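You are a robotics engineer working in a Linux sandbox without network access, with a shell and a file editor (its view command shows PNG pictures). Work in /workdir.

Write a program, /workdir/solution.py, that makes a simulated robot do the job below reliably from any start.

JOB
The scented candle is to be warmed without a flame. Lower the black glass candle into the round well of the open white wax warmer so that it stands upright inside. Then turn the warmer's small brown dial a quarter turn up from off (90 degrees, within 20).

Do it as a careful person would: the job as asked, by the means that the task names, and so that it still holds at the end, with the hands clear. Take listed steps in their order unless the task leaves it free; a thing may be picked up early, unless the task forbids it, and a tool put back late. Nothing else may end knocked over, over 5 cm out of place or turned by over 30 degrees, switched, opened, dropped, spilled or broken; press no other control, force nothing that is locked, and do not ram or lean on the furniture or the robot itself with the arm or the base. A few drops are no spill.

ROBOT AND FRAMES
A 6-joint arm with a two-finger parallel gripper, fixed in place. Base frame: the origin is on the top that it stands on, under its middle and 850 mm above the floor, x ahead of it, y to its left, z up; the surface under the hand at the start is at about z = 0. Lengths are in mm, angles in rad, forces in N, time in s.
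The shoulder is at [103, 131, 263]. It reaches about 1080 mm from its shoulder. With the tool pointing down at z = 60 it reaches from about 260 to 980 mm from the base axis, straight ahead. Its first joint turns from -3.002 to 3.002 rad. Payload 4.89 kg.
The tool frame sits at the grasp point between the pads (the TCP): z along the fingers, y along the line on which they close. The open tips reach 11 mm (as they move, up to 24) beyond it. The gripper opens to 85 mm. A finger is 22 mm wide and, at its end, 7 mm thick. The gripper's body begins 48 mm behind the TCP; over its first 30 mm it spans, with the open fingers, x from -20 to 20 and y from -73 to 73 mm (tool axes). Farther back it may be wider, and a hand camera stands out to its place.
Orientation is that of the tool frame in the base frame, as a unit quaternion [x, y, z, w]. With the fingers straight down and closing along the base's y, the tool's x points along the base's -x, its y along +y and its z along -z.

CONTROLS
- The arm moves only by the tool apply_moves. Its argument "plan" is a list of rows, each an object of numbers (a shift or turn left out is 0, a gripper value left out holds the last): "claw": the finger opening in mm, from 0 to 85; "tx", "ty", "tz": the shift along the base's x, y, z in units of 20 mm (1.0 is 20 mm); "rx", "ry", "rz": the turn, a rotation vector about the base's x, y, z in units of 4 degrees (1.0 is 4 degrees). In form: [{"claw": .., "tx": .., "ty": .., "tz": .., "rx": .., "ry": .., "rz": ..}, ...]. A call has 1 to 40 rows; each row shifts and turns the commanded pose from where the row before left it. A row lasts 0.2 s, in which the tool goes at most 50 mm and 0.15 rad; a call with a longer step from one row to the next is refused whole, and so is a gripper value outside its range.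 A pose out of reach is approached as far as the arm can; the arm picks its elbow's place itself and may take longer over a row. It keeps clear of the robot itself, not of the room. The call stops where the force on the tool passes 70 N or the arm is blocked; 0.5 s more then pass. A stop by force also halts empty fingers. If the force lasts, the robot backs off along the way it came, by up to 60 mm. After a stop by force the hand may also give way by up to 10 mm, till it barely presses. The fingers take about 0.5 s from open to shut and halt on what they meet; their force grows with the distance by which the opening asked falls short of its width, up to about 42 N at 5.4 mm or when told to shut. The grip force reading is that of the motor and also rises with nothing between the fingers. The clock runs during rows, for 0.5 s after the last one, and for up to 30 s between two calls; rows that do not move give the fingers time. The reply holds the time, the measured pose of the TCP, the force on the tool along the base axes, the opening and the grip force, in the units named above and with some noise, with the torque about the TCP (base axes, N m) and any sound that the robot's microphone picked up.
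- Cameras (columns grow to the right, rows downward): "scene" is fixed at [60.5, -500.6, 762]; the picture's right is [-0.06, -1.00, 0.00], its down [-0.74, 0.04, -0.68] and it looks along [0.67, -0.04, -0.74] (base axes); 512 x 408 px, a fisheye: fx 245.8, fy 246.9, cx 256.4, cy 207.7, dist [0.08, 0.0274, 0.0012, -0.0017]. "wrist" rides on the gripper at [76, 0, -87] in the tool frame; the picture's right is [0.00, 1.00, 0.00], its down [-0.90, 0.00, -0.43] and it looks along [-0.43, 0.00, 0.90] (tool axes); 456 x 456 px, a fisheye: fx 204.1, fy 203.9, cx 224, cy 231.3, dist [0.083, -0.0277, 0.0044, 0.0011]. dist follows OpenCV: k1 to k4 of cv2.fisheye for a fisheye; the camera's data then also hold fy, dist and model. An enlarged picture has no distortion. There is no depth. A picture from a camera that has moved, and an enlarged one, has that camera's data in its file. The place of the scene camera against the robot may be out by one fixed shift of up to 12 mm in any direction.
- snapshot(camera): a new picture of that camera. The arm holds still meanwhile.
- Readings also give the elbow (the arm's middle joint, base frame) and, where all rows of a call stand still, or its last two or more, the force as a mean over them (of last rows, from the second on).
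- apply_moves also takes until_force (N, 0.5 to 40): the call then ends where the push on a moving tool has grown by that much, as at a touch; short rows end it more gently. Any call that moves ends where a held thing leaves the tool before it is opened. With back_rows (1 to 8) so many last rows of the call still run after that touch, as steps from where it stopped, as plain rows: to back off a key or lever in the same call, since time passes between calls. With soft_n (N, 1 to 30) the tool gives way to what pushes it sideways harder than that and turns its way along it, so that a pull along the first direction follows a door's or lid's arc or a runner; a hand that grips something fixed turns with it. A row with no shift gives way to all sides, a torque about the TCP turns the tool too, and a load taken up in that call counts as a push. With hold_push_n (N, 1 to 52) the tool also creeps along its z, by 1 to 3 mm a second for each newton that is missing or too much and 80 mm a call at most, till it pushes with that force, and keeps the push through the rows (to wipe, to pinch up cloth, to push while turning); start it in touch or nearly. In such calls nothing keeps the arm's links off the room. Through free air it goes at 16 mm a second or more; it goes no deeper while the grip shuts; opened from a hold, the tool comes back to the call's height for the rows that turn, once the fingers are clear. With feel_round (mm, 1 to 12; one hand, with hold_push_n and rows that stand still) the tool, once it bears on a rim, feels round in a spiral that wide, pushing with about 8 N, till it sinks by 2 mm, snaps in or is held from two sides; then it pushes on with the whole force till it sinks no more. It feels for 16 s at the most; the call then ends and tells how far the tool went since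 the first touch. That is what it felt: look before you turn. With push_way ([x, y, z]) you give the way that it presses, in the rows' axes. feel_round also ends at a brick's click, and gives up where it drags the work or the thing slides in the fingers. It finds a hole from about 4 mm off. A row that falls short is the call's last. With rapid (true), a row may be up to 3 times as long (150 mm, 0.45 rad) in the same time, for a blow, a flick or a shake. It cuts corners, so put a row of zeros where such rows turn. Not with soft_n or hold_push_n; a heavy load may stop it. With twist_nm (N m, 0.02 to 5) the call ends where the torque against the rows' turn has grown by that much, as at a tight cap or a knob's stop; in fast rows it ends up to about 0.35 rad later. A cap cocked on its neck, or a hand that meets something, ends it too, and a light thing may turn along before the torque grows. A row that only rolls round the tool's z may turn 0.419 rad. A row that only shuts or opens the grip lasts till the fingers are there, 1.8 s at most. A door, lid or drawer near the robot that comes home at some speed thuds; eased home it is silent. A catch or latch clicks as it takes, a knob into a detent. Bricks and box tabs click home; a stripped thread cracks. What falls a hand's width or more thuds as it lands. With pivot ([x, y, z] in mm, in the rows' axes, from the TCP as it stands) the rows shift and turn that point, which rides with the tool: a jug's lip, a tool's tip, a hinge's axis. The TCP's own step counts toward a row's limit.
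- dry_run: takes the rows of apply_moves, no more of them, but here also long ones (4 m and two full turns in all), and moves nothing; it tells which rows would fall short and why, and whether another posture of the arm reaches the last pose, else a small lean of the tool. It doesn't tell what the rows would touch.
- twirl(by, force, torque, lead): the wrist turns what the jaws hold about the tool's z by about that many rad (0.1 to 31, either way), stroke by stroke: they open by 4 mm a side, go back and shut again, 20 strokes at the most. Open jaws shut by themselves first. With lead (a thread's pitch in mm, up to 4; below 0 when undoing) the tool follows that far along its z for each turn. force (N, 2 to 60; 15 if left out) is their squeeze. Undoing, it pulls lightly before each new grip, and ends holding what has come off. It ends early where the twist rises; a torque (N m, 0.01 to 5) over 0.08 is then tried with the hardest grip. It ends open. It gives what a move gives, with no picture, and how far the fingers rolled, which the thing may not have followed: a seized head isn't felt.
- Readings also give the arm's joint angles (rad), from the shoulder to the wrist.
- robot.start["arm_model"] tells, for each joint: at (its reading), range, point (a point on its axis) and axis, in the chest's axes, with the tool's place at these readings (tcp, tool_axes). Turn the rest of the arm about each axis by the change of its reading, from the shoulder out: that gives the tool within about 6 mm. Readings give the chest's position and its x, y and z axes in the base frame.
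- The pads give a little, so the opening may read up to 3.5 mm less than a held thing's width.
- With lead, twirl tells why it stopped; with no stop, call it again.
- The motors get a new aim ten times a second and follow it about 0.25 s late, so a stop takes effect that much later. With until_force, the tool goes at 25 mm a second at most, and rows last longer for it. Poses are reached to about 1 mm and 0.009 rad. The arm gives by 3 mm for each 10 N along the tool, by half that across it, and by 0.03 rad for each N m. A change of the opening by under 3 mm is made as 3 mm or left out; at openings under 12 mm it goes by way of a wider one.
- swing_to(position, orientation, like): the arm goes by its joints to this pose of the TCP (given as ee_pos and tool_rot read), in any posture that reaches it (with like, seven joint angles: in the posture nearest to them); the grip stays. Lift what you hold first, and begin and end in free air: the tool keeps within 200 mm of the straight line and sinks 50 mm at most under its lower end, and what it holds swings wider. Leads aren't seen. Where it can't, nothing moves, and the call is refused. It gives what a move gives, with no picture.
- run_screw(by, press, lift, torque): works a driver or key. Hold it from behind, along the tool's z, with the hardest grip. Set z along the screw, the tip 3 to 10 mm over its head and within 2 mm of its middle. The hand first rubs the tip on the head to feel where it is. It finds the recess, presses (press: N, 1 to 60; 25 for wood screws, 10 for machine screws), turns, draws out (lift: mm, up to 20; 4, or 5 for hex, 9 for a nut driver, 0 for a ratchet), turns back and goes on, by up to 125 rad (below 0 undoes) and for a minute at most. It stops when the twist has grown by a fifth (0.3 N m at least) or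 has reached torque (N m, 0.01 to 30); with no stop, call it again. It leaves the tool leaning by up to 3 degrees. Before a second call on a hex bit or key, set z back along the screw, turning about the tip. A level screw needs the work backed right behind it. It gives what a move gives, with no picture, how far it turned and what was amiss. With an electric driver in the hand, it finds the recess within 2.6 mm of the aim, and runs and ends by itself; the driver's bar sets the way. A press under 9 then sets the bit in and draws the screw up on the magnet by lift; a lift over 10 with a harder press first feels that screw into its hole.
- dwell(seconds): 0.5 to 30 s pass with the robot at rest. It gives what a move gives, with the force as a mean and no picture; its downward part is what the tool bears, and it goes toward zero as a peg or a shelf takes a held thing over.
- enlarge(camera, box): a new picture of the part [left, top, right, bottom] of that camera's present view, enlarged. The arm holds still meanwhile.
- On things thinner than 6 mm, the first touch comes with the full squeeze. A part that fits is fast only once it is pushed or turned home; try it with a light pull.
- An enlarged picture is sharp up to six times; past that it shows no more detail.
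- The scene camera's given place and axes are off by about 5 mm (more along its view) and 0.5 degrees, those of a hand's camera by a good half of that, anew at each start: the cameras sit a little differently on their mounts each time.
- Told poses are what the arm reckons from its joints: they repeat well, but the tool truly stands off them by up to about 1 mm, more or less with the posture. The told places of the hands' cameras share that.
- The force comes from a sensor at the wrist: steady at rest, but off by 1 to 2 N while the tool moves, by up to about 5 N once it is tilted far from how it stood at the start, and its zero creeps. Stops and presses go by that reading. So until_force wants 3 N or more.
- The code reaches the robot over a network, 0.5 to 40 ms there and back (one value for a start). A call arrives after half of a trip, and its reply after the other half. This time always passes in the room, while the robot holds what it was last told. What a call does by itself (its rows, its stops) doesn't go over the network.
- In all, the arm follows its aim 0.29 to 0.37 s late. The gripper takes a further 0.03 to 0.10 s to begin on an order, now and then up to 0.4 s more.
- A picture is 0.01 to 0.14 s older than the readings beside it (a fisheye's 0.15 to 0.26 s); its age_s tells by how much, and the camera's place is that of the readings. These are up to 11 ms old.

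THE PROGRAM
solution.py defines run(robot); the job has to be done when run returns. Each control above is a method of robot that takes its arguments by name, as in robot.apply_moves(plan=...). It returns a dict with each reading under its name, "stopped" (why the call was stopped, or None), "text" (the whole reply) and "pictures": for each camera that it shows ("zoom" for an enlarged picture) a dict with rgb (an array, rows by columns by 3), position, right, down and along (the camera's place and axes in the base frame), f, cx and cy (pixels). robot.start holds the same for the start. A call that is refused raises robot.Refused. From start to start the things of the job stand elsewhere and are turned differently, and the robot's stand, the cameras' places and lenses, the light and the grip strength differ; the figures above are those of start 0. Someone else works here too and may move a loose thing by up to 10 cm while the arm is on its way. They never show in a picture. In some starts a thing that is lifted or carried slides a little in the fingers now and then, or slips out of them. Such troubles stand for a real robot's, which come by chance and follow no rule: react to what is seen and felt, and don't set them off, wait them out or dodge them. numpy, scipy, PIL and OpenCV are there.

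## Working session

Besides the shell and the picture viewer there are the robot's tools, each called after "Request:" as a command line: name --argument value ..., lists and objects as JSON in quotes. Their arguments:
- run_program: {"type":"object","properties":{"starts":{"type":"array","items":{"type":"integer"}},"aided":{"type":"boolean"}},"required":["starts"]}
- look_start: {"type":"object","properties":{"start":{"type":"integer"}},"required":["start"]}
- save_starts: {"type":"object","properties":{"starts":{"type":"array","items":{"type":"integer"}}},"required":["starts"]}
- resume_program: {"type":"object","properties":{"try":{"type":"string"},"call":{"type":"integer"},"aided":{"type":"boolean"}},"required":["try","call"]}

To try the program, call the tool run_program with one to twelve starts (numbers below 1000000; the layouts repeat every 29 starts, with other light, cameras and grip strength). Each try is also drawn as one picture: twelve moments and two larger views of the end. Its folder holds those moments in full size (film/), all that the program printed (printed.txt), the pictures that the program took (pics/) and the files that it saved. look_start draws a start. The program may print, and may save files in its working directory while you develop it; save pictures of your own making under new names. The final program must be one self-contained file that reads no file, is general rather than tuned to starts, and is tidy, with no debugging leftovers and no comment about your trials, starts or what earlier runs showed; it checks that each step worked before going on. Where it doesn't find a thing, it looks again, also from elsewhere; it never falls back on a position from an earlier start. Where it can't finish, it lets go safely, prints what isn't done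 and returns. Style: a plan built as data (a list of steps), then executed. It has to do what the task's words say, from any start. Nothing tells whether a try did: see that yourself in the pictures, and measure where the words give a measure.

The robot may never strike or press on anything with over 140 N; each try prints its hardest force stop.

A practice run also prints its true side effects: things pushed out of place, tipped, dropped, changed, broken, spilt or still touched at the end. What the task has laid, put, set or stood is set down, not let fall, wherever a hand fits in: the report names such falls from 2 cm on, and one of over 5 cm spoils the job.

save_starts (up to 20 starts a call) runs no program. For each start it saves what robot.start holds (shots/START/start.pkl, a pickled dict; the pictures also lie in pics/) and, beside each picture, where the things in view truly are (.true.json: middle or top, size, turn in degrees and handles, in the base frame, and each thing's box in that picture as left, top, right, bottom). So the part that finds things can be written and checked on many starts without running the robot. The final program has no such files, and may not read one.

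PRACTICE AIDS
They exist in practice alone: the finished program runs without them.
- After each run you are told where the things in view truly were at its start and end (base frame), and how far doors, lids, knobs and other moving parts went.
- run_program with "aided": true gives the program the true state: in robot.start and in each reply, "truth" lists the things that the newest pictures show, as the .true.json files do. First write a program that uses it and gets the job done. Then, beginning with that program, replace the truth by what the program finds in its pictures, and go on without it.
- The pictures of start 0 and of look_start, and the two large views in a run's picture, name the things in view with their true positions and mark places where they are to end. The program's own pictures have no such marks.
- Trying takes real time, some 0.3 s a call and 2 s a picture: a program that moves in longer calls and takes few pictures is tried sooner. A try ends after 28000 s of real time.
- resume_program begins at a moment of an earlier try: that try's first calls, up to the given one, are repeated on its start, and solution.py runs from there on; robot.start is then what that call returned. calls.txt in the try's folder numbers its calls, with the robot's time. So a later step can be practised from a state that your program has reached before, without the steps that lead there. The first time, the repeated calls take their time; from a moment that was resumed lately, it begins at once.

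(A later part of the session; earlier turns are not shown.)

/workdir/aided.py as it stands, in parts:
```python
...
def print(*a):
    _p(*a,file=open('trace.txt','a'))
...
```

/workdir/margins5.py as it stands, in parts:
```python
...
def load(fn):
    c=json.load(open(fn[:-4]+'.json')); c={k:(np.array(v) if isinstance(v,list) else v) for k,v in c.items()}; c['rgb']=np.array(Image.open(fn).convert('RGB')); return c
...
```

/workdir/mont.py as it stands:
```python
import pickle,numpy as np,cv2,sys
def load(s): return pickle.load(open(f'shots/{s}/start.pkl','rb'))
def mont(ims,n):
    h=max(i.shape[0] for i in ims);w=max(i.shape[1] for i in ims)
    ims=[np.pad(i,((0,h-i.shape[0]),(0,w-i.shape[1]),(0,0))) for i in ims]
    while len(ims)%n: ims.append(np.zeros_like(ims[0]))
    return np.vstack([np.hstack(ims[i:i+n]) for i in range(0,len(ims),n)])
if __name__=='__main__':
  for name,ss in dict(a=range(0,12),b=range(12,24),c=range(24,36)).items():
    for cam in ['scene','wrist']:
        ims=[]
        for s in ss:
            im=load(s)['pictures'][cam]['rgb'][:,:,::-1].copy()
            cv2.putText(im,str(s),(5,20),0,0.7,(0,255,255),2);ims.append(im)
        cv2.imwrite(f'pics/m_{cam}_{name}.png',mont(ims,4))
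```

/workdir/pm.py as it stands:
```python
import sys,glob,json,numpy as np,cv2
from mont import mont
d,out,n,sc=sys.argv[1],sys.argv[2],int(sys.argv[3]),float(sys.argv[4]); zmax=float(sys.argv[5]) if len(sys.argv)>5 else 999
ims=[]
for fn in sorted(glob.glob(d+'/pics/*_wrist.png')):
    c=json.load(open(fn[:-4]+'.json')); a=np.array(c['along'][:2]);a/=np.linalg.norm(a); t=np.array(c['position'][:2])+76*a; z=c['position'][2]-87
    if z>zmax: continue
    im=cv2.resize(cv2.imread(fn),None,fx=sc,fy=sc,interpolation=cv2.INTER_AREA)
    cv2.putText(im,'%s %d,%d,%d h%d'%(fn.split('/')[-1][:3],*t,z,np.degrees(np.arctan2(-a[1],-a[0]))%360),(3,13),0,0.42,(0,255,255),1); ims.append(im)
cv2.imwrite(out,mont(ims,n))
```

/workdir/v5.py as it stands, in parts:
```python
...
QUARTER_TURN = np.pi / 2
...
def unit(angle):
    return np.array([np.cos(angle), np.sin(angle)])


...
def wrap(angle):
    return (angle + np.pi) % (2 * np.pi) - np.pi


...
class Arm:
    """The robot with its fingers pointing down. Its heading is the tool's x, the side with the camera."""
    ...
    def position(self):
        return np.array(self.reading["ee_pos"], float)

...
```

Request:
run_program --starts '[136,142]'

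```text
start 136: the program ran to its end; ended at 99 s after 57 calls; force stops 0; side effects: none; picture: runs/015_start136/film.png
truly, at the start (base frame, mm): scented candle middle [200.0, -266.0, 39.0], turned 148.0 degrees; wax pot top [771.0, -134.0, 60.0], turned -45.0 degrees; wax warmer dial middle [718.0, -227.0, 61.0], turned to 0.0 degrees (shut 0.0, open 180.0); nail lamp thirty second button middle [544.0, 11.0, 98.0], slid to -0.0 (shut 0.0, open 4.0); nail lamp sixty second button middle [583.0, -29.0, 98.0], slid to -0.0 (shut 0.0, open 4.0); nail lamp middle [583.0, 11.0, 48.0], turned -45.0 degrees; nail tip stand middle [438.0, -56.0, 17.0], turned -45.0 degrees; uv steriliser start button middle [410.0, 85.0, 43.0], slid to -0.0 (shut 0.0, open 4.0); nail tip stand middle [509.0, -127.0, 17.0], turned -45.0 degrees; nail lamp plug middle [776.0, 98.0, 150.0], turned -45.0 degrees; nail polish bottle middle [414.0, -131.0, 38.0], turned -25.0 degrees; nail polish bottle middle [435.0, -152.0, 38.0], turned -45.0 degrees; nail polish bottle middle [389.0, -106.0, 38.0], turned -35.0 degrees; nail polish bottle middle [460.0, -177.0, 38.0], turned -35.0 degrees; nail polish bottle middle [364.0, -81.0, 38.0], turned -45.0 degrees; wax warmer lid middle [823.0, -82.0, 172.0], turned to 88.0 degrees (shut 0.0, open 88.0)
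truly, at the end (base frame, mm): scented candle middle [772.0, -136.0, 99.0], turned 133.0 degrees; wax pot top [771.0, -134.0, 60.0], turned -45.0 degrees; wax warmer dial middle [718.0, -227.0, 61.0], turned to 90.9 degrees (shut 0.0, open 180.0); brush soap bottle pump middle [670.0, -383.0, 171.0], slid to -0.0 (shut 0.0, open 13.0); wax warmer lid middle [822.0, -82.0, 172.0], turned to 88.0 degrees (shut 0.0, open 88.0); make-up brush middle [755.0, -404.0, 82.0], turned -45.0 degrees; make-up brush middle [795.0, -393.0, 82.0], turned -45.0 degrees; wax warmer middle [750.0, -156.0, 49.0], turned -45.0 degrees; brush soap bottle middle [675.0, -378.0, 73.0], turned -45.0 degrees; make-up brush middle [784.0, -433.0, 82.0], turned -45.0 degrees; soaking cup middle [622.0, -339.0, 35.0], turned -45.0 degrees; wax warmer plug middle [946.0, -72.0, 150.0], turned -45.0 degrees; nail lamp sixty second button middle [583.0, -29.0, 98.0], slid to -0.0 (shut 0.0, open 4.0); brush pot middle [778.0, -410.0, 43.0], turned -45.0 degrees; mouth guard middle [559.0, -240.0, 10.0], turned -45.0 degrees; brush washer start button middle [881.0, -338.0, 37.0], slid to -0.0 (shut 0.0, open 4.0)
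truly, parts that move: wax warmer dial turns from 0 (shut) to 180 (open) degrees: 0 at the start, 0 to 90.9 on the way, 90.9 at the end; nail lamp thirty second button slides from 0 (shut) to 4 (open) mm: -0 at the start, -0 to -0 on the way, -0 at the end; nail lamp sixty second button slides from 0 (shut) to 4 (open) mm: -0 at the start, -0 to -0 on the way, -0 at the end; uv steriliser start button slides from 0 (shut) to 4 (open) mm: -0 at the start, -0 to -0 on the way, -0 at the end; wax warmer lid turns from 0 (shut) to 88 (open) degrees: 88 at the start, 88 to 88 on the way, 88 at the end; brush soap bottle pump slides from 0 (shut) to 13 (open) mm: -0 at the start, -0 to -0 on the way, -0 at the end; brush washer start button slides from 0 (shut) to 4 (open) mm: -0 at the start, -0 to -0 on the way, -0 at the end
Done: the candle stands in the well and the dial is seen at 90 degrees.

start 142: the program ran to its end; ended at 120 s after 69 calls; force stops 0; side effects: none; picture: runs/015_start142/film.png
truly, at the start (base frame, mm): scented candle middle [297.0, -191.0, 39.0], turned 156.0 degrees; wax pot top [774.0, -188.0, 60.0], turned -141.0 degrees; wax warmer dial middle [688.0, -125.0, 61.0], turned to 0.0 degrees (shut 0.0, open 180.0); nail polish bottle middle [460.0, -177.0, 38.0], turned -35.0 degrees; nail polish bottle middle [484.0, -202.0, 38.0], turned -25.0 degrees; nail polish bottle middle [435.0, -152.0, 38.0], turned -45.0 degrees; nail polish bottle middle [414.0, -131.0, 38.0], turned -25.0 degrees; nail polish bottle middle [389.0, -106.0, 38.0], turned -35.0 degrees; brush soap bottle pump middle [670.0, -383.0, 171.0], slid to -0.0 (shut 0.0, open 13.0); cleaning tablet middle [497.0, -260.0, 7.0], turned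 -45.0 degrees; cleaning tablet middle [518.0, -281.0, 7.0], turned -45.0 degrees; nail tip stand middle [509.0, -127.0, 17.0], turned -45.0 degrees; nail polish bottle middle [364.0, -81.0, 38.0], turned -45.0 degrees; nail lamp sixty second button middle [583.0, -29.0, 98.0], slid to -0.0 (shut 0.0, open 4.0); mouth guard middle [559.0, -240.0, 10.0], turned -45.0 degrees; mouth guard dish middle [541.0, -258.0, 6.0], turned -45.0 degrees
truly, at the end (base frame, mm): scented candle middle [775.0, -187.0, 99.0], turned 75.0 degrees; wax pot top [774.0, -188.0, 60.0], turned -141.0 degrees; wax warmer dial middle [688.0, -125.0, 61.0], turned to 90.4 degrees (shut 0.0, open 180.0); wax warmer lid middle [819.0, -245.0, 172.0], turned to 87.5 degrees (shut 0.0, open 88.0); nail lamp sixty second button middle [583.0, -29.0, 98.0], slid to -0.0 (shut 0.0, open 4.0); wax warmer middle [755.0, -165.0, 49.0], turned -141.0 degrees; nail lamp thirty second button middle [544.0, 11.0, 98.0], slid to -0.0 (shut 0.0, open 4.0); nail lamp plug middle [776.0, 98.0, 150.0], turned -45.0 degrees; nail lamp middle [583.0, 11.0, 48.0], turned -45.0 degrees; brush soap bottle pump middle [670.0, -383.0, 171.0], slid to -0.0 (shut 0.0, open 13.0); wax warmer plug middle [946.0, -72.0, 150.0], turned -45.0 degrees; wax warmer cord middle [874.0, -172.0, 57.0]; nail tip stand middle [509.0, -127.0, 17.0], turned -45.0 degrees; mouth guard middle [559.0, -240.0, 10.0], turned -45.0 degrees; nail lamp cord middle [730.0, 83.0, 29.0]; brush soap bottle middle [675.0, -378.0, 73.0], turned -45.0 degrees
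truly, parts that move: wax warmer dial turns from 0 (shut) to 180 (open) degrees: 0 at the start, 0 to 90.4 on the way, 90.4 at the end; brush soap bottle pump slides from 0 (shut) to 13 (open) mm: -0 at the start, -0 to -0 on the way, -0 at the end; nail lamp sixty second button slides from 0 (shut) to 4 (open) mm: -0 at the start, -0 to -0 on the way, -0 at the end; wax warmer lid turns from 0 (shut) to 88 (open) degrees: 87.5 at the start, 87.5 to 87.5 on the way, 87.5 at the end; brush washer start button slides from 0 (shut) to 4 (open) mm: -0 at the start, -0 to -0 on the way, -0 at the end; nail lamp thirty second button slides from 0 (shut) to 4 (open) mm: -0 at the start, -0 to -0 on the way, -0 at the end
Could not grip the candle: the candle is no longer where it was seen.
Done: the candle stands in the well and the dial is seen at 90 degrees.
```

View /tmp/m136.png

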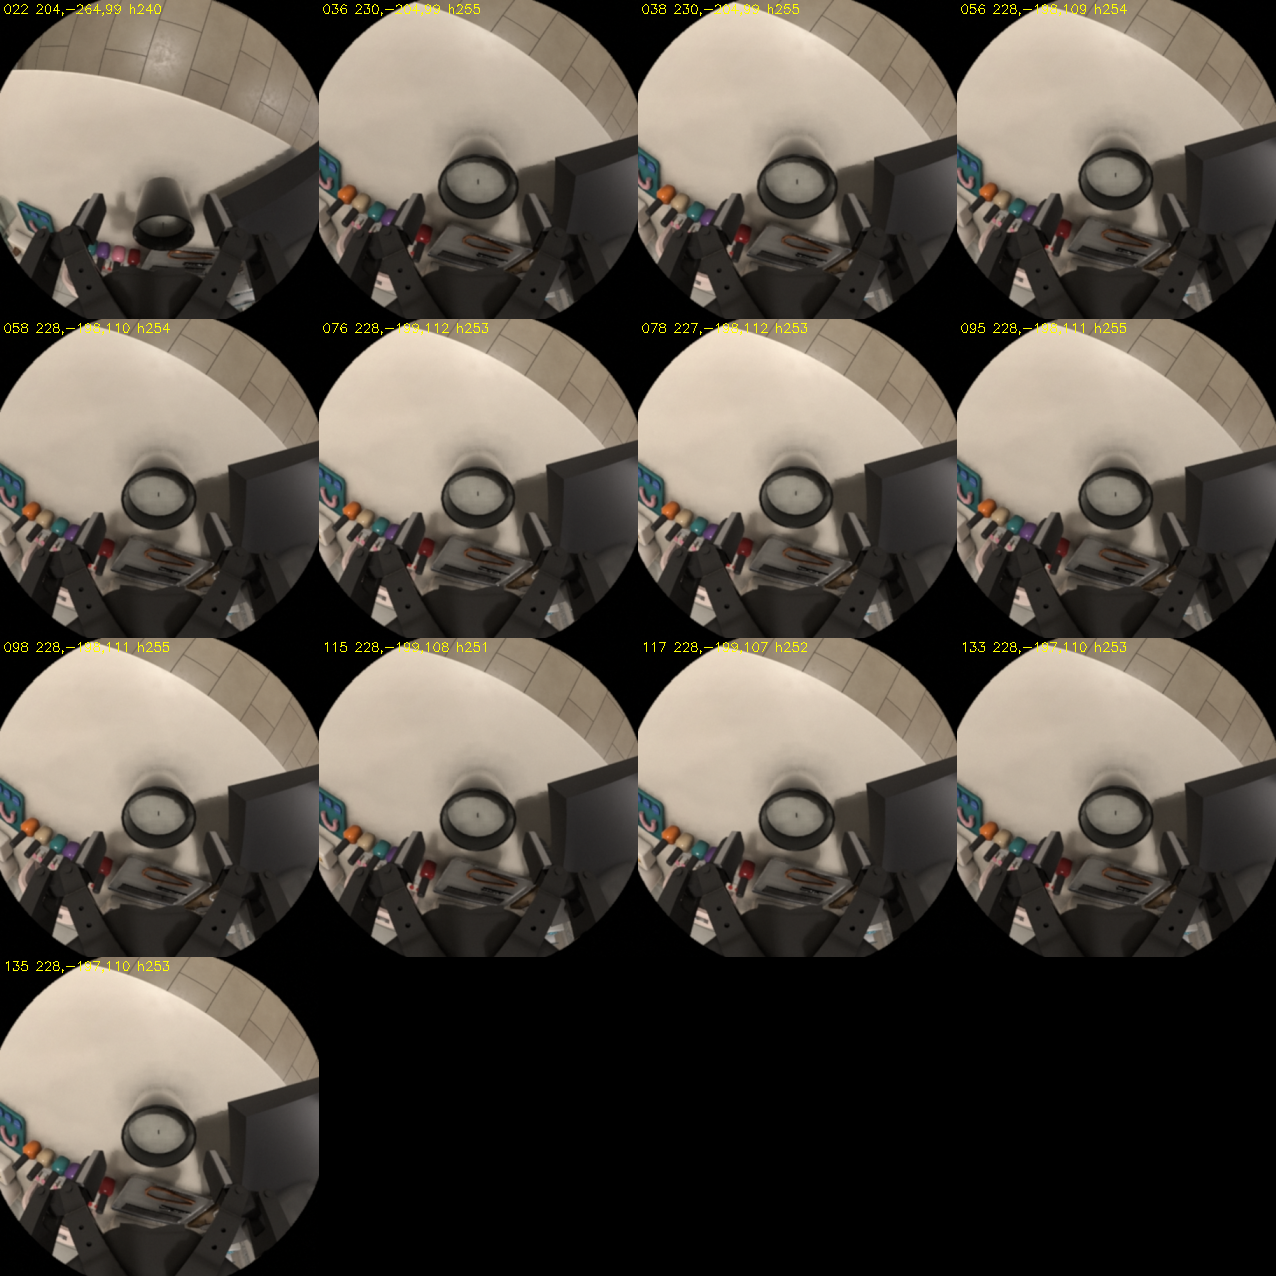

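```bash
cd /workdir && cat v5.py > solution.py && cat >> solution.py <<'E'


def run(robot):
    print(sorted(robot.start.keys()))
    print(robot.start['text'])
    arm = Arm.__new__(Arm); arm.robot = robot; arm.reading = robot.start
    arm.shoulder_axis = np.array([0., 0.])
    for h in (255, 225, 195, 165, 135, 285, 315, 345, 15, 45, 75):
        turn = wrap(np.radians(h) - arm.heading)
        rows = [dict(rz=float(np.degrees(turn) / 4), tx=float((224 - arm.position[0]) / 20), ty=float((-201 - arm.position[1]) / 20))] + [dict(tz=-0.5)] * 15
        r = robot.dry_run(plan=rows)
        print(h, {k: v for k, v in r.items() if k not in ('pictures',)} if h == 255 else r['text'])
E
```

```text
(no output)
```

Request:
resume_program --try "014_start136" --call 27

```text
start 136: the program ran to its end; ended at 41 s after 11 calls; force stops 0; side effects: none; picture: runs/016_start136/film.png
truly, at the start (base frame, mm): scented candle middle [200.0, -266.0, 39.0], turned 148.0 degrees; wax pot top [771.0, -134.0, 60.0], turned -45.0 degrees; wax warmer dial middle [718.0, -227.0, 61.0], turned to 0.0 degrees (shut 0.0, open 180.0); nail lamp thirty second button middle [544.0, 11.0, 98.0], slid to -0.0 (shut 0.0, open 4.0); nail lamp sixty second button middle [583.0, -29.0, 98.0], slid to -0.0 (shut 0.0, open 4.0); nail lamp middle [583.0, 11.0, 48.0], turned -45.0 degrees; nail tip stand middle [438.0, -56.0, 17.0], turned -45.0 degrees; uv steriliser start button middle [410.0, 85.0, 43.0], slid to -0.0 (shut 0.0, open 4.0); nail tip stand middle [509.0, -127.0, 17.0], turned -45.0 degrees; nail lamp plug middle [776.0, 98.0, 150.0], turned -45.0 degrees; nail polish bottle middle [414.0, -131.0, 38.0], turned -25.0 degrees; nail polish bottle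 middle [435.0, -152.0, 38.0], turned -45.0 degrees; nail polish bottle middle [389.0, -106.0, 38.0], turned -35.0 degrees; nail polish bottle middle [460.0, -177.0, 38.0], turned -35.0 degrees; nail polish bottle middle [364.0, -81.0, 38.0], turned -45.0 degrees; wax warmer lid middle [823.0, -82.0, 172.0], turned to 88.0 degrees (shut 0.0, open 88.0)
truly, at the end (base frame, mm): scented candle middle [226.0, -206.0, 39.0], turned 146.0 degrees; wax pot top [771.0, -134.0, 60.0], turned -45.0 degrees; wax warmer dial middle [718.0, -227.0, 61.0], turned to 0.0 degrees (shut 0.0, open 180.0); nail polish bottle middle [364.0, -81.0, 38.0], turned -45.0 degrees; nail polish bottle middle [389.0, -106.0, 38.0], turned -35.0 degrees; nail polish bottle middle [414.0, -131.0, 38.0], turned -25.0 degrees; nail polish bottle middle [435.0, -152.0, 38.0], turned -45.0 degrees; tongue scraper middle [255.0, -3.0, 7.0], turned -45.0 degrees; nail polish bottle middle [460.0, -177.0, 38.0], turned -35.0 degrees; nail polish bottle middle [484.0, -201.0, 38.0], turned -25.0 degrees; grooming tray middle [283.0, 28.0, 6.0], turned -45.0 degrees; nail tip stand middle [438.0, -56.0, 17.0], turned -45.0 degrees; tweezers middle [255.0, 57.0, 8.0], turned -45.0 degrees; cleaning tablet middle [497.0, -259.0, 7.0], turned -45.0 degrees; pocket comb middle [315.0, 61.0, 7.0], turned -45.0 degrees; nail tip stand middle [509.0, -127.0, 17.0], turned -45.0 degrees
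truly, parts that move: wax warmer dial turns from 0 (shut) to 180 (open) degrees: 0 at the start, 0 to 0 on the way, 0 at the end; nail lamp thirty second button slides from 0 (shut) to 4 (open) mm: -0 at the start, -0 to -0 on the way, -0 at the end; nail lamp sixty second button slides from 0 (shut) to 4 (open) mm: -0 at the start, -0 to -0 on the way, -0 at the end; uv steriliser start button slides from 0 (shut) to 4 (open) mm: -0 at the start, -0 to -0 on the way, -0 at the end; wax warmer lid turns from 0 (shut) to 88 (open) degrees: 88 at the start, 88 to 88 on the way, 88 at the end; brush soap bottle pump slides from 0 (shut) to 13 (open) mm: -0 at the start, -0 to -0 on the way, -0 at the end
e from here; it does with the tool turned by [-0.192, -0.192, 0.0] rad about the base axes)
195 would fall short: row 11, 12, 13, 14, 15, 16 (row 11: the arm would meet the robot's body; short by 13.0 mm and 0.0 rad; no clear posture reaches the last pose from here; it does with the tool turned by [-0.244, -0.07, 0.0] rad about the base axes)
165 would fall short: row 11, 12, 13, 14, 15, 16 (row 11: the arm would meet the robot's body; short by 13.0 mm and 0.0 rad; no clear posture reaches the last pose from here; it does with the tool turned by [-0.244, 0.07, 0.0] rad about the base axes)
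135 would fall short: row 11, 12, 13, 14, 15, 16 (row 11: the arm would meet the robot's body; short by 12.0 mm and 0.0 rad; no clear posture reaches the last pose from here; it does with the tool turned by [0.0, 0.262, 0.0] rad about the base axes)
285 would fall short: row 1, 2, 3, 4, 5, 6, 7, 8, 9, 10, 11, 12, 13, 14, 15, 16 (row 1: joint 6 at its end (1 is at the shoulder); short by 3.0 mm and 0.175 rad; no clear posture reaches the last pose from here; it does with the tool turned by [-0.227, 0.122, 0.0] rad about the base axes)
315 would fall short: row 1, 2, 3, 4, 5, 6, 7, 8, 9, 10, 11, 12, 13, 14, 15, 16 (row 1: joint 6 at its end (1 is at the shoulder); short by 6.0 mm and 0.698 rad; another posture of the arm reaches the last pose)
345 would fall short: row 1, 2, 3, 4, 5, 6, 7, 8, 9, 10, 11, 12, 13, 14, 15, 16 (row 1: joint 6 at its end (1 is at the shoulder); short by 7.0 mm and 1.222 rad; no clear posture reaches the last pose from here; it does with the tool turned by [0.244, -0.07, 0.0] rad about the base axes)
15 would fall short: row 1, 2, 3, 4, 5, 6, 7, 8, 9, 10, 11, 12, 13, 14, 15, 16 (row 1: joint 6 at its end (1 is at the shoulder); short by 7.0 mm and 1.745 rad; no clear posture reaches the last pose from here; it does with the tool turned by [0.244, 0.07, 0.0] rad about the base axes)
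45 would fall short: row 1, 2, 3, 4, 5, 6, 7, 8, 9, 10, 11, 12, 13, 14, 15, 16 (row 1: joint 6 at its end (1 is at the shoulder); short by 7.0 mm and 2.269 rad; no clear posture reaches the last pose from here; it does with the tool turned by [0.192, 0.192, 0.0] rad about the base axes)
75 would fall short: row 1, 2, 3, 4, 5, 6, 7, 8, 9, 10, 11, 12, 13, 14, 15, 16 (row 1: joint 6 at its end (1 is at the shoulder); short by 8.0 mm and 2.793 rad; no clear posture reaches the last pose from here; it does with the tool turned by [0.07, 0.244, 0.0] rad about the base axes)
```

```bash
cd /workdir && cut -c1-900 runs/016_start136/printed.txt | head -24; python - <<'E'
import pickle,glob,json,numpy as np
s=pickle.load(open(sorted(glob.glob('shots/*/start.pkl'))[0],'rb'))
print(s['arm_model']); print(s['chest position'], s['joint angles'])
rows=[]
for d in sorted(glob.glob('shots/*'),key=lambda d:int(d.split('/')[1])):
    c=None
    for f in glob.glob(d+'/**/*.true.json',recursive=True):
        t=json.load(open(f))
        things=t if isinstance(t,list) else t.get('things',t)
        for th in (things if isinstance(things,list) else []):
            if th.get('name')=='scented candle': c=th
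    n=int(d.split('/')[1])
    if n<29: print(n, c and (c.get('middle'), round(float(np.hypot(*c['middle'][:2])))))
E
```

```text
['arm_model', 'chest axes', 'chest position', 'ee_pos', 'elbow', 'force', 'gripper_force', 'gripper_width', 'joint angles', "joints allow a turn about the tool's z of", 'mean force', 'moment', 'pictures', 'stopped', 'text', 'time', 'tool_rot']
time: 41.2
ee_pos: [230.9, -202.9, 200.0]
tool_rot: [-0.609, 0.793, -0.003, 0.001]
force: [-0.3, -0.5, 0.5]
mean force: [-0.27, -0.83, 0.12]
moment: [0.1, -0.04, 0.01]
gripper_width: 85.3
gripper_force: 0.1
joint angles: [-1.403, -0.536, 0.0, 2.602, 2.07, 1.567, -2.714]
elbow: [30.8, 214.9, 628.9]
joints allow a turn about the tool's z of: [5.76, -0.349]
chest position: [-0.0, -0.0, 263.4]
chest axes: [[1.0, 0.0, 0.0], [0.0, 1.0, 0.0], [0.0, 0.0, 1.0]]
255 {'stopped': None, 'text': "would fall short: row 11, 12, 13, 14, 15, 16 (row 11: the arm would meet the robot's body; short by 10.0 mm and 0.0 rad; no clear posture reaches the last pose from here; it does with the tool turned by [-0.244, 0.07, 0.0] rad about the base axes)", 'would fall short': "row 11, 12, 13, 14, 15, 16 (row 11: the arm would meet the robot's body; short by 10.0 mm and 0.0 rad; no clear posture reaches the last pose from here; it does with the tool turned by [-0.244, 0.07, 0.0] rad about the base axes)"}
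225 would fall short: row 11, 12, 13, 14, 15, 16 (row 11: the arm would meet the robot's body; short by 12.0 mm and 0.0 rad; no clear posture reaches the last pose from here; it does with the tool turned by [-0.192, -0.192, 0.0] rad about the base axes)
195 would fall short: row 11, 12, 13, 14, 15, 16 (row 11: the arm would meet the robot's body; short by 13.0 mm and 0.0 rad; no clear posture reaches the last pose from here; it does with the tool turned by [-0.244, -0.07, 0.0] rad about the base axes)
165 would fall short: row 11, 12, 13, 14, 15, 16 (row 11: the arm would meet the robot's body; short by 13.0 mm and 0.0 rad; no clear posture reaches the last pose from here; it does with the tool turned by [-0.244, 0.07, 0.0] rad about the base axes)
135 would fall short: row 11, 12, 13, 14, 15, 16 (row 11: the arm would meet the robot's body; short by 12.0 mm and 0.0 rad; no clear posture reaches the last pose from here; it does with the tool turned by [0.0, 0.262, 0.0] rad about the base axes)
285 would fall short: row 1, 2, 3, 4, 5, 6, 7, 8, 9, 10, 11, 12, 13, 14, 15, 16 (row 1: joint 6 at its end (1 is at the shoulder); short by 3.0 mm and 0.175 rad; no clear posture reaches the last pose from here; it does with the tool turned by [-0.227, 0.122, 0.0] rad about the base axes)
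315 would fall short: row 1, 2, 3, 4, 5, 6, 7, 8, 9, 10, 11, 12, 13, 14, 15, 16 (row 1: joint 6 at its end (1 is at the shoulder); short by 6.0 mm and 0.698 rad; another posture of the arm reaches the last pose)
345 would fall short: row 1, 2, 3, 4, 5, 6, 7, 8, 9, 10, 11, 12, 13, 14, 15, 16 (row 1: joint 6 at its end (1 is at the shoulder); short by 7.0 mm and 1.222 rad; no clear posture reaches the last pose from here; it does with the tool turned by [0.244, -0.07, 0.0] rad about the base axes)
15 would fall short: row 1, 2, 3, 4, 5, 6, 7, 8, 9, 10, 11, 12, 13, 14, 15, 16 (row 1: joint 6 at its end (1 is at the shoulder); short by 7.0 mm and 1.745 rad; no clear posture reaches the last pose from here; it does with the tool turned by [0.244, 0.07, 0.0] rad about the base axes)
45 would fall short: row 1, 2, 3, 4, 5, 6, 7, 8, 9, 10, 11, 12, 13, 14, 15, 16 (row 1: joint 6 at its end (1 is at the shoulder); short by 7.0 mm and 2.269 rad; no clear posture reaches the last pose from here; it does with the tool turned by [0.192, 0.192, 0.0] rad about the base axes)
{'at': [-0.3187, -0.00942, 0.0, 1.79856, 1.78704, 1.56835, -0.31503], 'range': [[-2.96706, 2.96706], [-1.65806, 1.95477], [0.0, 0.0], [0.03491, 2.86234], [-1.15192, 4.76475], [-2.96706, 2.96706], [-3.05433, 3.05433]], 'point': [[60.0, 0.0, 0.0], [103.2, 131.1, 0.0], [103.2, 131.1, 0.0], [58.4, 7.9, 425.0], [421.8, -112.0, 340.1], [461.6, 8.6, 340.1], [556.4, -22.4, 239.9]], 'axis': [[0.0, 0.0, 1.0], [0.3133, 0.9497, 0.0], [0.0, 0.0, 0.0], [0.3133, 0.9497, 0.0], [-0.3133, -0.9497, 0.0], [-0.9497, 0.3133, 0.0021], [-0.0012, 0.003, -1.0]], 'slides': [False, False, False, False, False, False, False], 'tcp': [556.3, -22.0, 97.8], 'tool_axes': [[-1.0, 0.0036, 0.0012], [0.0036, 1.0, 0.003], [-0.0012, 0.003, -1.0]]}
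[0.0, 0.1, 263.1] [-0.319, -0.009, 0.0, 1.799, 1.787, 1.569, -0.316]Traceback (most recent call last):
  File "<stdin>", line 13, in <module>
KeyError: 'middle'
```

```bash
cd /workdir && cat v5.py > solution.py && cat >> solution.py <<'E'


def run(robot):
    import re
    arm = Arm.__new__(Arm); arm.robot = robot; arm.reading = robot.start
    out = open('map.txt', 'w')
    def probe(x, y, h, lean=0.0, toward=0.0):
        turn = np.radians(h) - np.radians(255)
        p = arm.position
        rows = [dict(rz=float(np.degrees(turn) / 4), tx=float((x - p[0]) / 20), ty=float((y - p[1]) / 20))]
        w = np.radians(lean) * unit(toward + QUARTER_TURN)
        rows += [dict(rx=float(np.degrees(w[0]) / 4), ry=float(np.degrees(w[1]) / 4))]
        rows += [dict(tz=-0.5)] * 17
        t = robot.dry_run(plan=rows)['text']
        m = re.search(r'\(row (\d+): (.*?);', t)
        if not m:
            return ' ok  '
        return '%3d%s ' % (200 - 10 * (int(m[1]) - 2), 'b' if 'body' in m[2] else 'j' if 'joint' in m[2] else 'o')
    xs = range(60, 341, 20)
    print('     ', *['%4d ' % x for x in xs], sep='', file=out)
    for y in range(-100, -341, -20):
        print('%4d ' % y, *[probe(x, y, 200) for x in xs], sep='', file=out, flush=True)
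    for lean in (5, 10, 15, 20):
        print('lean', lean, *['%d:%s' % (t, probe(224, -201, 200, lean, np.radians(t))) for t in range(0, 360, 30)], file=out, flush=True)
E
```

```text
(no output)
```

Request:
resume_program --try "014_start136" --call 27

```text
start 136: the program ran to its end; ended at 45 s after 243 calls; force stops 0; side effects: none; picture: runs/017_start136/film.png
truly, at the start (base frame, mm): scented candle middle [200.0, -266.0, 39.0], turned 148.0 degrees; wax pot top [771.0, -134.0, 60.0], turned -45.0 degrees; wax warmer dial middle [718.0, -227.0, 61.0], turned to 0.0 degrees (shut 0.0, open 180.0); nail lamp thirty second button middle [544.0, 11.0, 98.0], slid to -0.0 (shut 0.0, open 4.0); nail lamp sixty second button middle [583.0, -29.0, 98.0], slid to -0.0 (shut 0.0, open 4.0); nail lamp middle [583.0, 11.0, 48.0], turned -45.0 degrees; nail tip stand middle [438.0, -56.0, 17.0], turned -45.0 degrees; uv steriliser start button middle [410.0, 85.0, 43.0], slid to -0.0 (shut 0.0, open 4.0); nail tip stand middle [509.0, -127.0, 17.0], turned -45.0 degrees; nail lamp plug middle [776.0, 98.0, 150.0], turned -45.0 degrees; nail polish bottle middle [414.0, -131.0, 38.0], turned -25.0 degrees; nail polish bottle middle [435.0, -152.0, 38.0], turned -45.0 degrees; nail polish bottle middle [389.0, -106.0, 38.0], turned -35.0 degrees; nail polish bottle middle [460.0, -177.0, 38.0], turned -35.0 degrees; nail polish bottle middle [364.0, -81.0, 38.0], turned -45.0 degrees; wax warmer lid middle [823.0, -82.0, 172.0], turned to 88.0 degrees (shut 0.0, open 88.0)
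truly, at the end (base frame, mm): scented candle middle [226.0, -206.0, 39.0], turned 146.0 degrees; wax pot top [771.0, -134.0, 60.0], turned -45.0 degrees; wax warmer dial middle [718.0, -227.0, 61.0], turned to 0.0 degrees (shut 0.0, open 180.0); nail polish bottle middle [364.0, -81.0, 38.0], turned -45.0 degrees; nail polish bottle middle [389.0, -106.0, 38.0], turned -35.0 degrees; nail polish bottle middle [414.0, -131.0, 38.0], turned -25.0 degrees; nail polish bottle middle [435.0, -152.0, 38.0], turned -45.0 degrees; tongue scraper middle [255.0, -3.0, 7.0], turned -45.0 degrees; nail polish bottle middle [460.0, -177.0, 38.0], turned -35.0 degrees; nail polish bottle middle [484.0, -201.0, 38.0], turned -25.0 degrees; grooming tray middle [283.0, 28.0, 6.0], turned -45.0 degrees; nail tip stand middle [438.0, -56.0, 17.0], turned -45.0 degrees; tweezers middle [255.0, 57.0, 8.0], turned -45.0 degrees; cleaning tablet middle [497.0, -259.0, 7.0], turned -45.0 degrees; pocket comb middle [315.0, 61.0, 7.0], turned -45.0 degrees; nail tip stand middle [509.0, -127.0, 17.0], turned -45.0 degrees
truly, parts that move: wax warmer dial turns from 0 (shut) to 180 (open) degrees: 0 at the start, 0 to 0 on the way, 0 at the end; nail lamp thirty second button slides from 0 (shut) to 4 (open) mm: -0 at the start, -0 to -0 on the way, -0 at the end; nail lamp sixty second button slides from 0 (shut) to 4 (open) mm: -0 at the start, -0 to -0 on the way, -0 at the end; uv steriliser start button slides from 0 (shut) to 4 (open) mm: -0 at the start, -0 to -0 on the way, -0 at the end; wax warmer lid turns from 0 (shut) to 88 (open) degrees: 88 at the start, 88 to 88 on the way, 88 at the end
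```

```bash
cd /workdir && cat runs/017_start136/map.txt; f=$(ls shots/0/pics/*.true.json shots/0/*.true.json 2>/dev/null| head -1); head -c 700 $f
```

```text
       60   80  100  120  140  160  180  200  220  240  260  280  300  320  340 
-100 210b 210b 210b 210b 210b 210b 210b 210b 210b 210b 150b 130b 100b  50b  ok  
-120 210b 210b 210b 210b 210b 210b 210b 210b 210b 150b 140b 120b  80b  ok   ok  
-140 210b 210b 210b 210b 210b 210b 210b 210b 150b 140b 130b 100b  50b  ok   ok  
-160 210b 210b 210b 210b 210b 210b 210b 150b 140b 130b 110b  70b  ok   ok   ok  
-180 210b 210b 210b 190b 160b 160b 150b 140b 130b 110b  80b  ok   ok   ok   ok  
-200 160b 160b 160b 160b 150b 150b 140b 130b 110b  80b  ok   ok   ok   ok   ok  
-220 150b 150b 150b 140b 140b 130b 120b 100b  70b  ok   ok   ok   ok   ok   ok  
-240 130b 130b 130b 120b 110b 110b  80b  50b  ok   ok   ok   ok   ok   ok   ok  
-260 110b 110b 110b 110b 110b 110b  70b  ok   ok   ok   ok   ok   ok   ok   ok  
-280 210b  60b  60b  60b  60b  60b  60b  ok   ok   ok   ok   ok   ok   ok   ok  
-300 210b 210b  ok   ok   ok   ok   ok   ok   ok   ok   ok   ok   ok   ok   ok  
-320 210b 210b  60b  ok   ok   ok   ok   ok   ok   ok   ok   ok   ok   ok   ok  
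-340 210b 210b  80b  ok   ok   ok   ok   ok   ok   ok   ok   ok   ok   ok   ok  
lean 5 0: 60b  30:100b  60:120b  90:140b  120:140b  150:140b  180:120b  210:110b  240: 80b  270: 50b  300: 30b  330: 30b 
lean 10 0: ok   30: 80b  60:140b  90:160b  120:170b  150:160b  180:140b  210:100b  240: 40b  270: ok   300: ok   330: ok  
lean 15 0: ok   30: 60b  60:150b  90:190b  120:190b  150:180b  180:150b  210:100b  240: ok   270: ok   300: ok   330: ok  
lean 20 0: ok   30: 30b  60:160b  90:200b  120:200b  150:190b  180:160b  210: 90b  240: ok   270: ok   300: ok   330: ok  
{"time_s": 0.0, "things": [{"name": "scented candle", "centre": [191.0, -281.0, 39.0], "size": [72.0, 72.0, 78.0], "yaw": 94.0, "tilt": 0, "foot_top_z": [0.0, 78.0], "box": [157, 337, 192, 369]}, {"name": "wax pot", "top": [771.0, -134.0, 60.0], "size": [95.0, 95.0], "yaw": -45.0}, {"name": "wax warmer dial", "centre": [718.0, -227.0, 61.0], "handles": [[718.0, -227.0, 64.0]], "moves": "turns", "axis": [0.0, 0.0, -1.0], "pivot": [718.0, -227.0, 50.0], "now": 0.0, "shut_open": [0.0, 180.0], "box": [173, 204, 181, 212]}, {"name": "nail lamp sixty second button", "centre": [583.0, -29.0, 98.0], "handles": [[583.0, -29.0, 102.0]], "moves": "slides", "axis": [0.0, 0.0, -1.0], "now": -0.0, "shut_o
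```

```bash
cd /workdir && python pm.py runs/014_start142 /tmp/m142.png 5 0.56 999; ls runs/014_start142/pics | grep png | tr '\n' ' '; tail -32 runs/014_start142/calls.txt | tr '\n' ';'; echo; tail -22 runs/015_start142/trace.txt | cut -c1-220
```

```text
000_scene.png 000_wrist.png 002_wrist.png 005_wrist.png 007_wrist.png 010_wrist.png 012_wrist.png 015_wrist.png 020_wrist.png 026_wrist.png 028_wrist.png 034_wrist.png 036_wrist.png 041_wrist.png 044_wrist.png 046_wrist.png 050_wrist.png 057_wrist.png 064_wrist.png 065_zoom.png 068_wrist.png 069_zoom.png 079_wrist.png 080_zoom.png 35 58.4 s snapshot;36 63.3 s apply_moves;37 63.3 s snapshot;38 66.5 s apply_moves;39 68.8 s apply_moves;40 68.8 s snapshot;41 70.5 s apply_moves;42 75.8 s apply_moves;43 77.0 s apply_moves;44 78.0 s apply_moves;45 80.1 s apply_moves;46 80.1 s snapshot;47 82.3 s apply_moves;48 83.9 s apply_moves;49 88.6 s apply_moves;50 90.2 s apply_moves;51 90.2 s snapshot;52 90.2 s enlarge;53 95.3 s apply_moves;54 95.3 s snapshot;55 95.4 s enlarge;56 97.5 s apply_moves;57 100.8 s apply_moves;58 101.8 s apply_moves;59 106.5 s apply_moves;60 107.5 s apply_moves;61 109.3 s apply_moves;62 110.9 s apply_moves;63 110.9 s snapshot;64 111.0 s enlarge;65 113.7 s apply_moves;66 115.1 s apply_moves;
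66.3 13  [773.0, -184.8, 264.1] [-0.7, -0.4, -2.6] 71.0 28.7  | [0.05, -0.1, 0.0] [-0.436, 0.616, 0.0, 1.223, 1.841, 1.573, 0.468] h128
68.5 8  [773.2, -185.1, 200.2] [0.4, 0.2, -2.3] 71.0 28.1  | [-0.03, 0.06, 0.0] [-0.436, 0.668, 0.0, 1.307, 1.977, 1.573, 0.468] h128
70.2 5  [773.7, -185.7, 200.7] [-0.3, -0.6, -2.7] 71.0 28.9  | [0.08, -0.04, 0.01] [-0.438, 0.672, 0.0, 1.299, 1.967, 1.567, 0.466] h128
75.5 28 5.0 [774.2, -186.1, 117.4] [0.1, 0.2, -1.9] 71.0 29.1 stopped in row 24: the force on the tool changed by as much as was asked; the commanded pose now lies on the row's line, | [-0.04, 0.0, 0.01] [-0.436, 0.766, 
76.8 8 5.0 [774.4, -186.3, 117.4] [-0.3, 0.3, -1.8] 71.0 29.0 stopped in row 4: the force on the tool changed by as much as was asked; the commanded pose now lies on the row's line,  | [-0.05, -0.05, 0.0] [-0.438, 0.768,
77.8 1  [774.4, -186.3, 117.4] [-0.5, 0.4, 0.0] 85.1 0.1  | [-0.06, -0.07, 0.0] [-0.438, 0.768, 0.0, 1.365, 2.129, 1.567, 0.464] h128
79.8 7  [774.3, -186.0, 200.0] [-0.3, -0.4, -0.6] 85.1 0.1  | [0.06, -0.03, 0.0] [-0.436, 0.672, 0.0, 1.3, 1.976, 1.573, 0.468] h128
82.1 8  [688.2, -122.6, 199.8] [0.2, 0.0, -0.2] 85.1 0.1  | [0.0, 0.01, 0.0] [-0.403, 0.463, 0.0, 1.649, 2.114, 1.573, 0.501] h128
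83.7 1  [688.2, -122.5, 199.7] [-0.1, -0.2, -0.2] 17.0 0.0  | [0.03, -0.02, 0.01] [-0.403, 0.463, 0.0, 1.649, 2.114, 1.573, 0.501] h128
88.3 20  [688.5, -122.3, 135.5] [0.0, 0.5, 0.5] 16.6 0.1  | [-0.08, -0.01, 0.02] [-0.403, 0.55, 0.0, 1.709, 2.262, 1.569, 2.07] h38
89.9 5  [688.5, -122.3, 135.5] [-0.1, 0.6, 0.5] 16.6 0.0  | [-0.08, -0.01, 0.01] [-0.403, 0.55, 0.0, 1.709, 2.262, 1.569, 2.07] h38
95.1 20  [688.6, -122.2, 135.4] [0.2, 0.3, 0.0] 17.0 0.0  | [-0.04, 0.02, 0.01] [-0.403, 0.55, 0.0, 1.707, 2.26, 1.573, 0.504] h128
97.3 5  [687.7, -125.6, 136.3] [-0.3, 0.2, -1.0] 16.6 0.1  | [-0.04, -0.04, -0.01] [-0.408, 0.548, 0.0, 1.707, 2.258, 1.573, 0.499] h128
100.6 17 3.5 [688.2, -125.9, 93.9] [-0.2, -0.3, 0.9] 17.0 0.3 stopped in row 14: the force on the tool changed by as much as was asked; the commanded pose now lies on the row's line, | [0.01, 0.03, 0.01] [-0.41, 0.618, 0
101.6 1  [688.1, -126.1, 94.4] [-0.6, -1.0, 1.7] 5.9 27.9  | [0.11, 0.12, 0.04] [-0.41, 0.616, 0.0, 1.726, 2.34, 1.566, 0.496] h128
106.2 20  [686.7, -125.8, 94.3] [-4.4, -1.7, 2.9] 5.9 29.0  | [0.1, -0.04, -0.02] [-0.41, 0.614, 0.0, 1.726, 2.337, 1.571, 2.063] h38
107.7 1  [686.7, -125.8, 94.3] [0.1, -0.1, -0.5] 16.6 0.1  | [0.02, 0.02, 0.0] [-0.41, 0.614, 0.0, 1.726, 2.337, 1.571, 2.061] h38
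109.5 6  [687.4, -126.3, 134.9] [-0.1, -0.3, -1.0] 16.6 0.1  | [0.02, -0.01, -0.02] [-0.412, 0.55, 0.0, 1.707, 2.26, 1.566, 2.059] h38
111.1 5  [687.4, -126.2, 134.9] [-0.3, 0.1, -0.7] 16.6 0.2  | [-0.02, -0.04, -0.02] [-0.408, 0.55, 0.0, 1.712, 2.267, 1.573, 2.063] h38
116.3 20  [687.6, -126.1, 134.7] [-0.2, 0.6, -0.5] 16.6 0.1  | [-0.08, -0.04, 0.01] [-0.408, 0.552, 0.0, 1.707, 2.26, 1.573, 0.503] h128
119.0 8  [687.6, -125.7, 265.2] [-0.4, 0.4, -0.9] 16.6 0.0  | [-0.07, -0.04, -0.01] [-0.408, 0.393, 0.0, 1.567, 1.962, 1.573, 0.503] h128
120.4 1  [687.6, -125.8, 265.1] [-0.3, 0.2, -0.8] 85.1 0.1  | [-0.04, -0.04, -0.01] [-0.408, 0.393, 0.0, 1.567, 1.963, 1.573, 0.503] h128
```

View /tmp/m142.png

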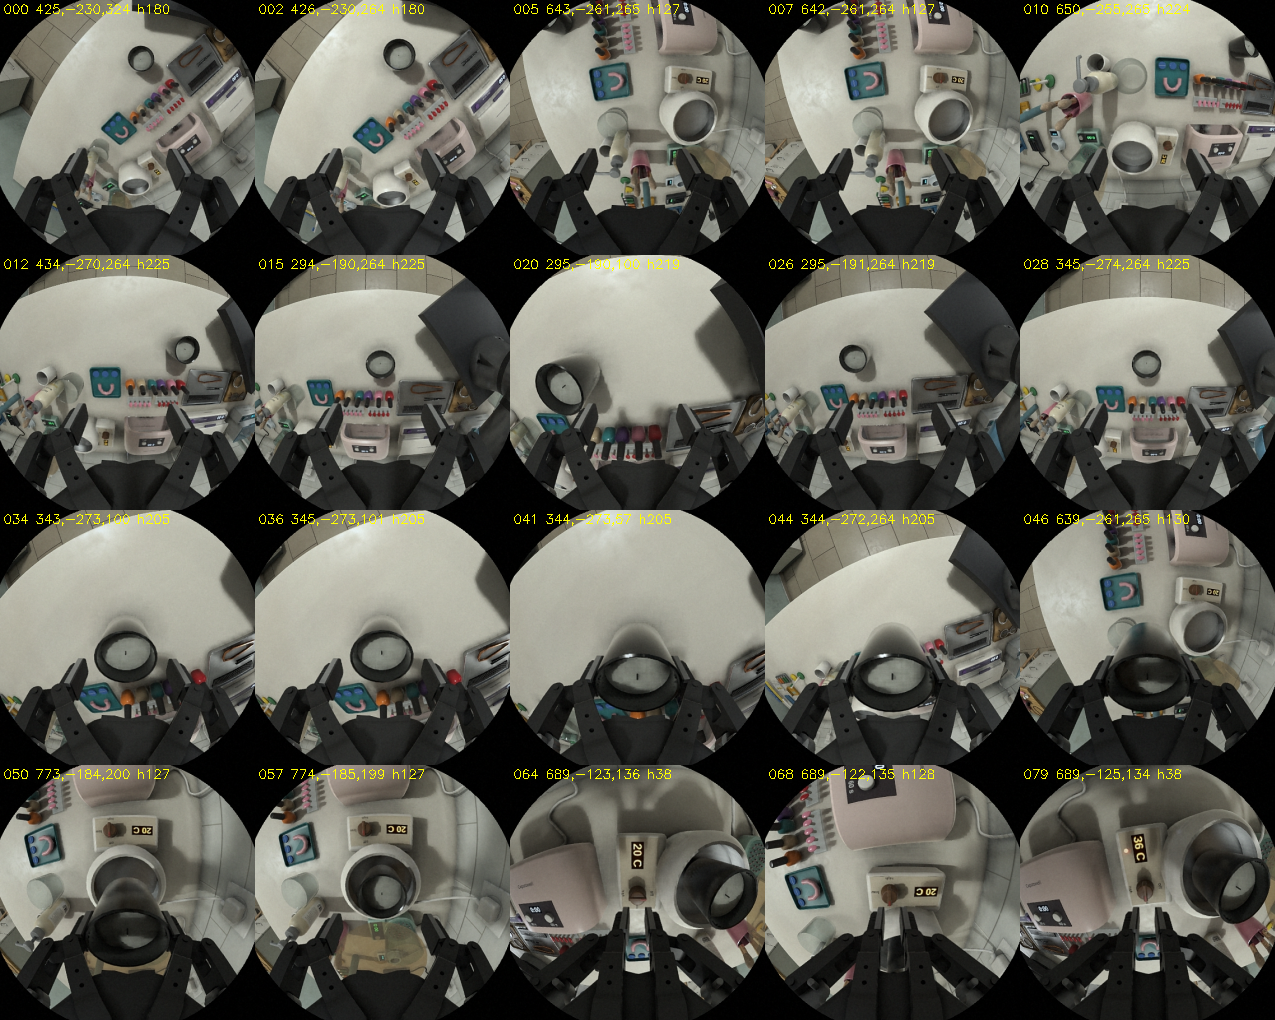

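View /workdir/runs/014_start142/film.png

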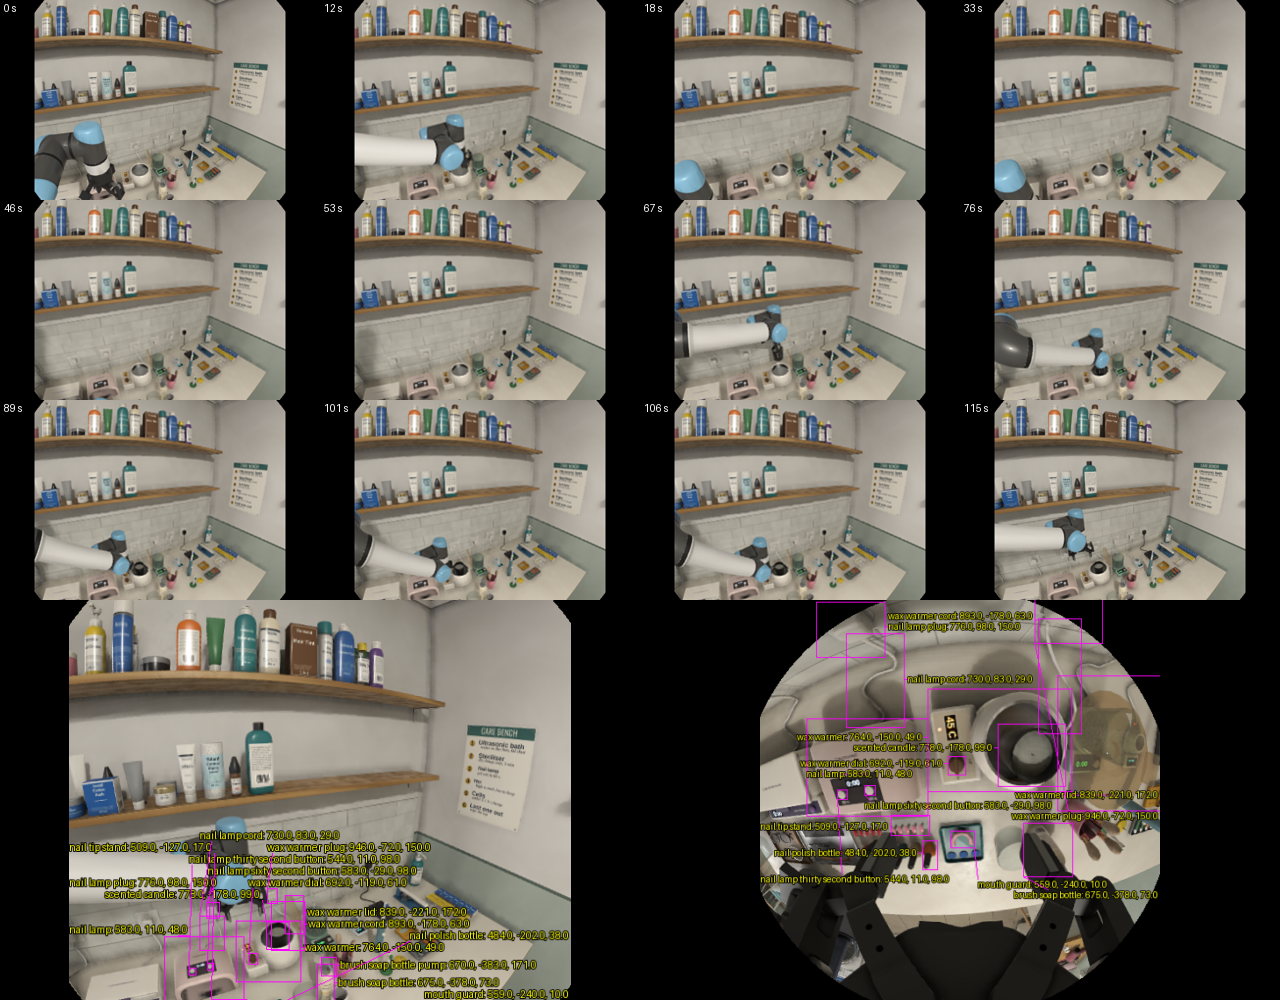

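```bash
cd /workdir && cat > probe142.txt <<'E'


def run(robot):
    arm = Arm.__new__(Arm); arm.robot = robot; arm.reading = robot.start
    arm.shoulder_axis = np.array([60., 0.])
    print(robot.start['text'])
    print([t for t in robot.start.get('truth', []) if 'wax warmer' in t['name']])
    r = robot.snapshot(camera='wrist')
    print([(t['name'], t.get('centre'), t.get('yaw'), t.get('tilt'), t.get('now')) for t in r['truth'] if 'wax warmer' in t['name'] or 'candle' in t['name']])
E
cat v5.py probe142.txt > solution.py
```

```text
(no output)
```

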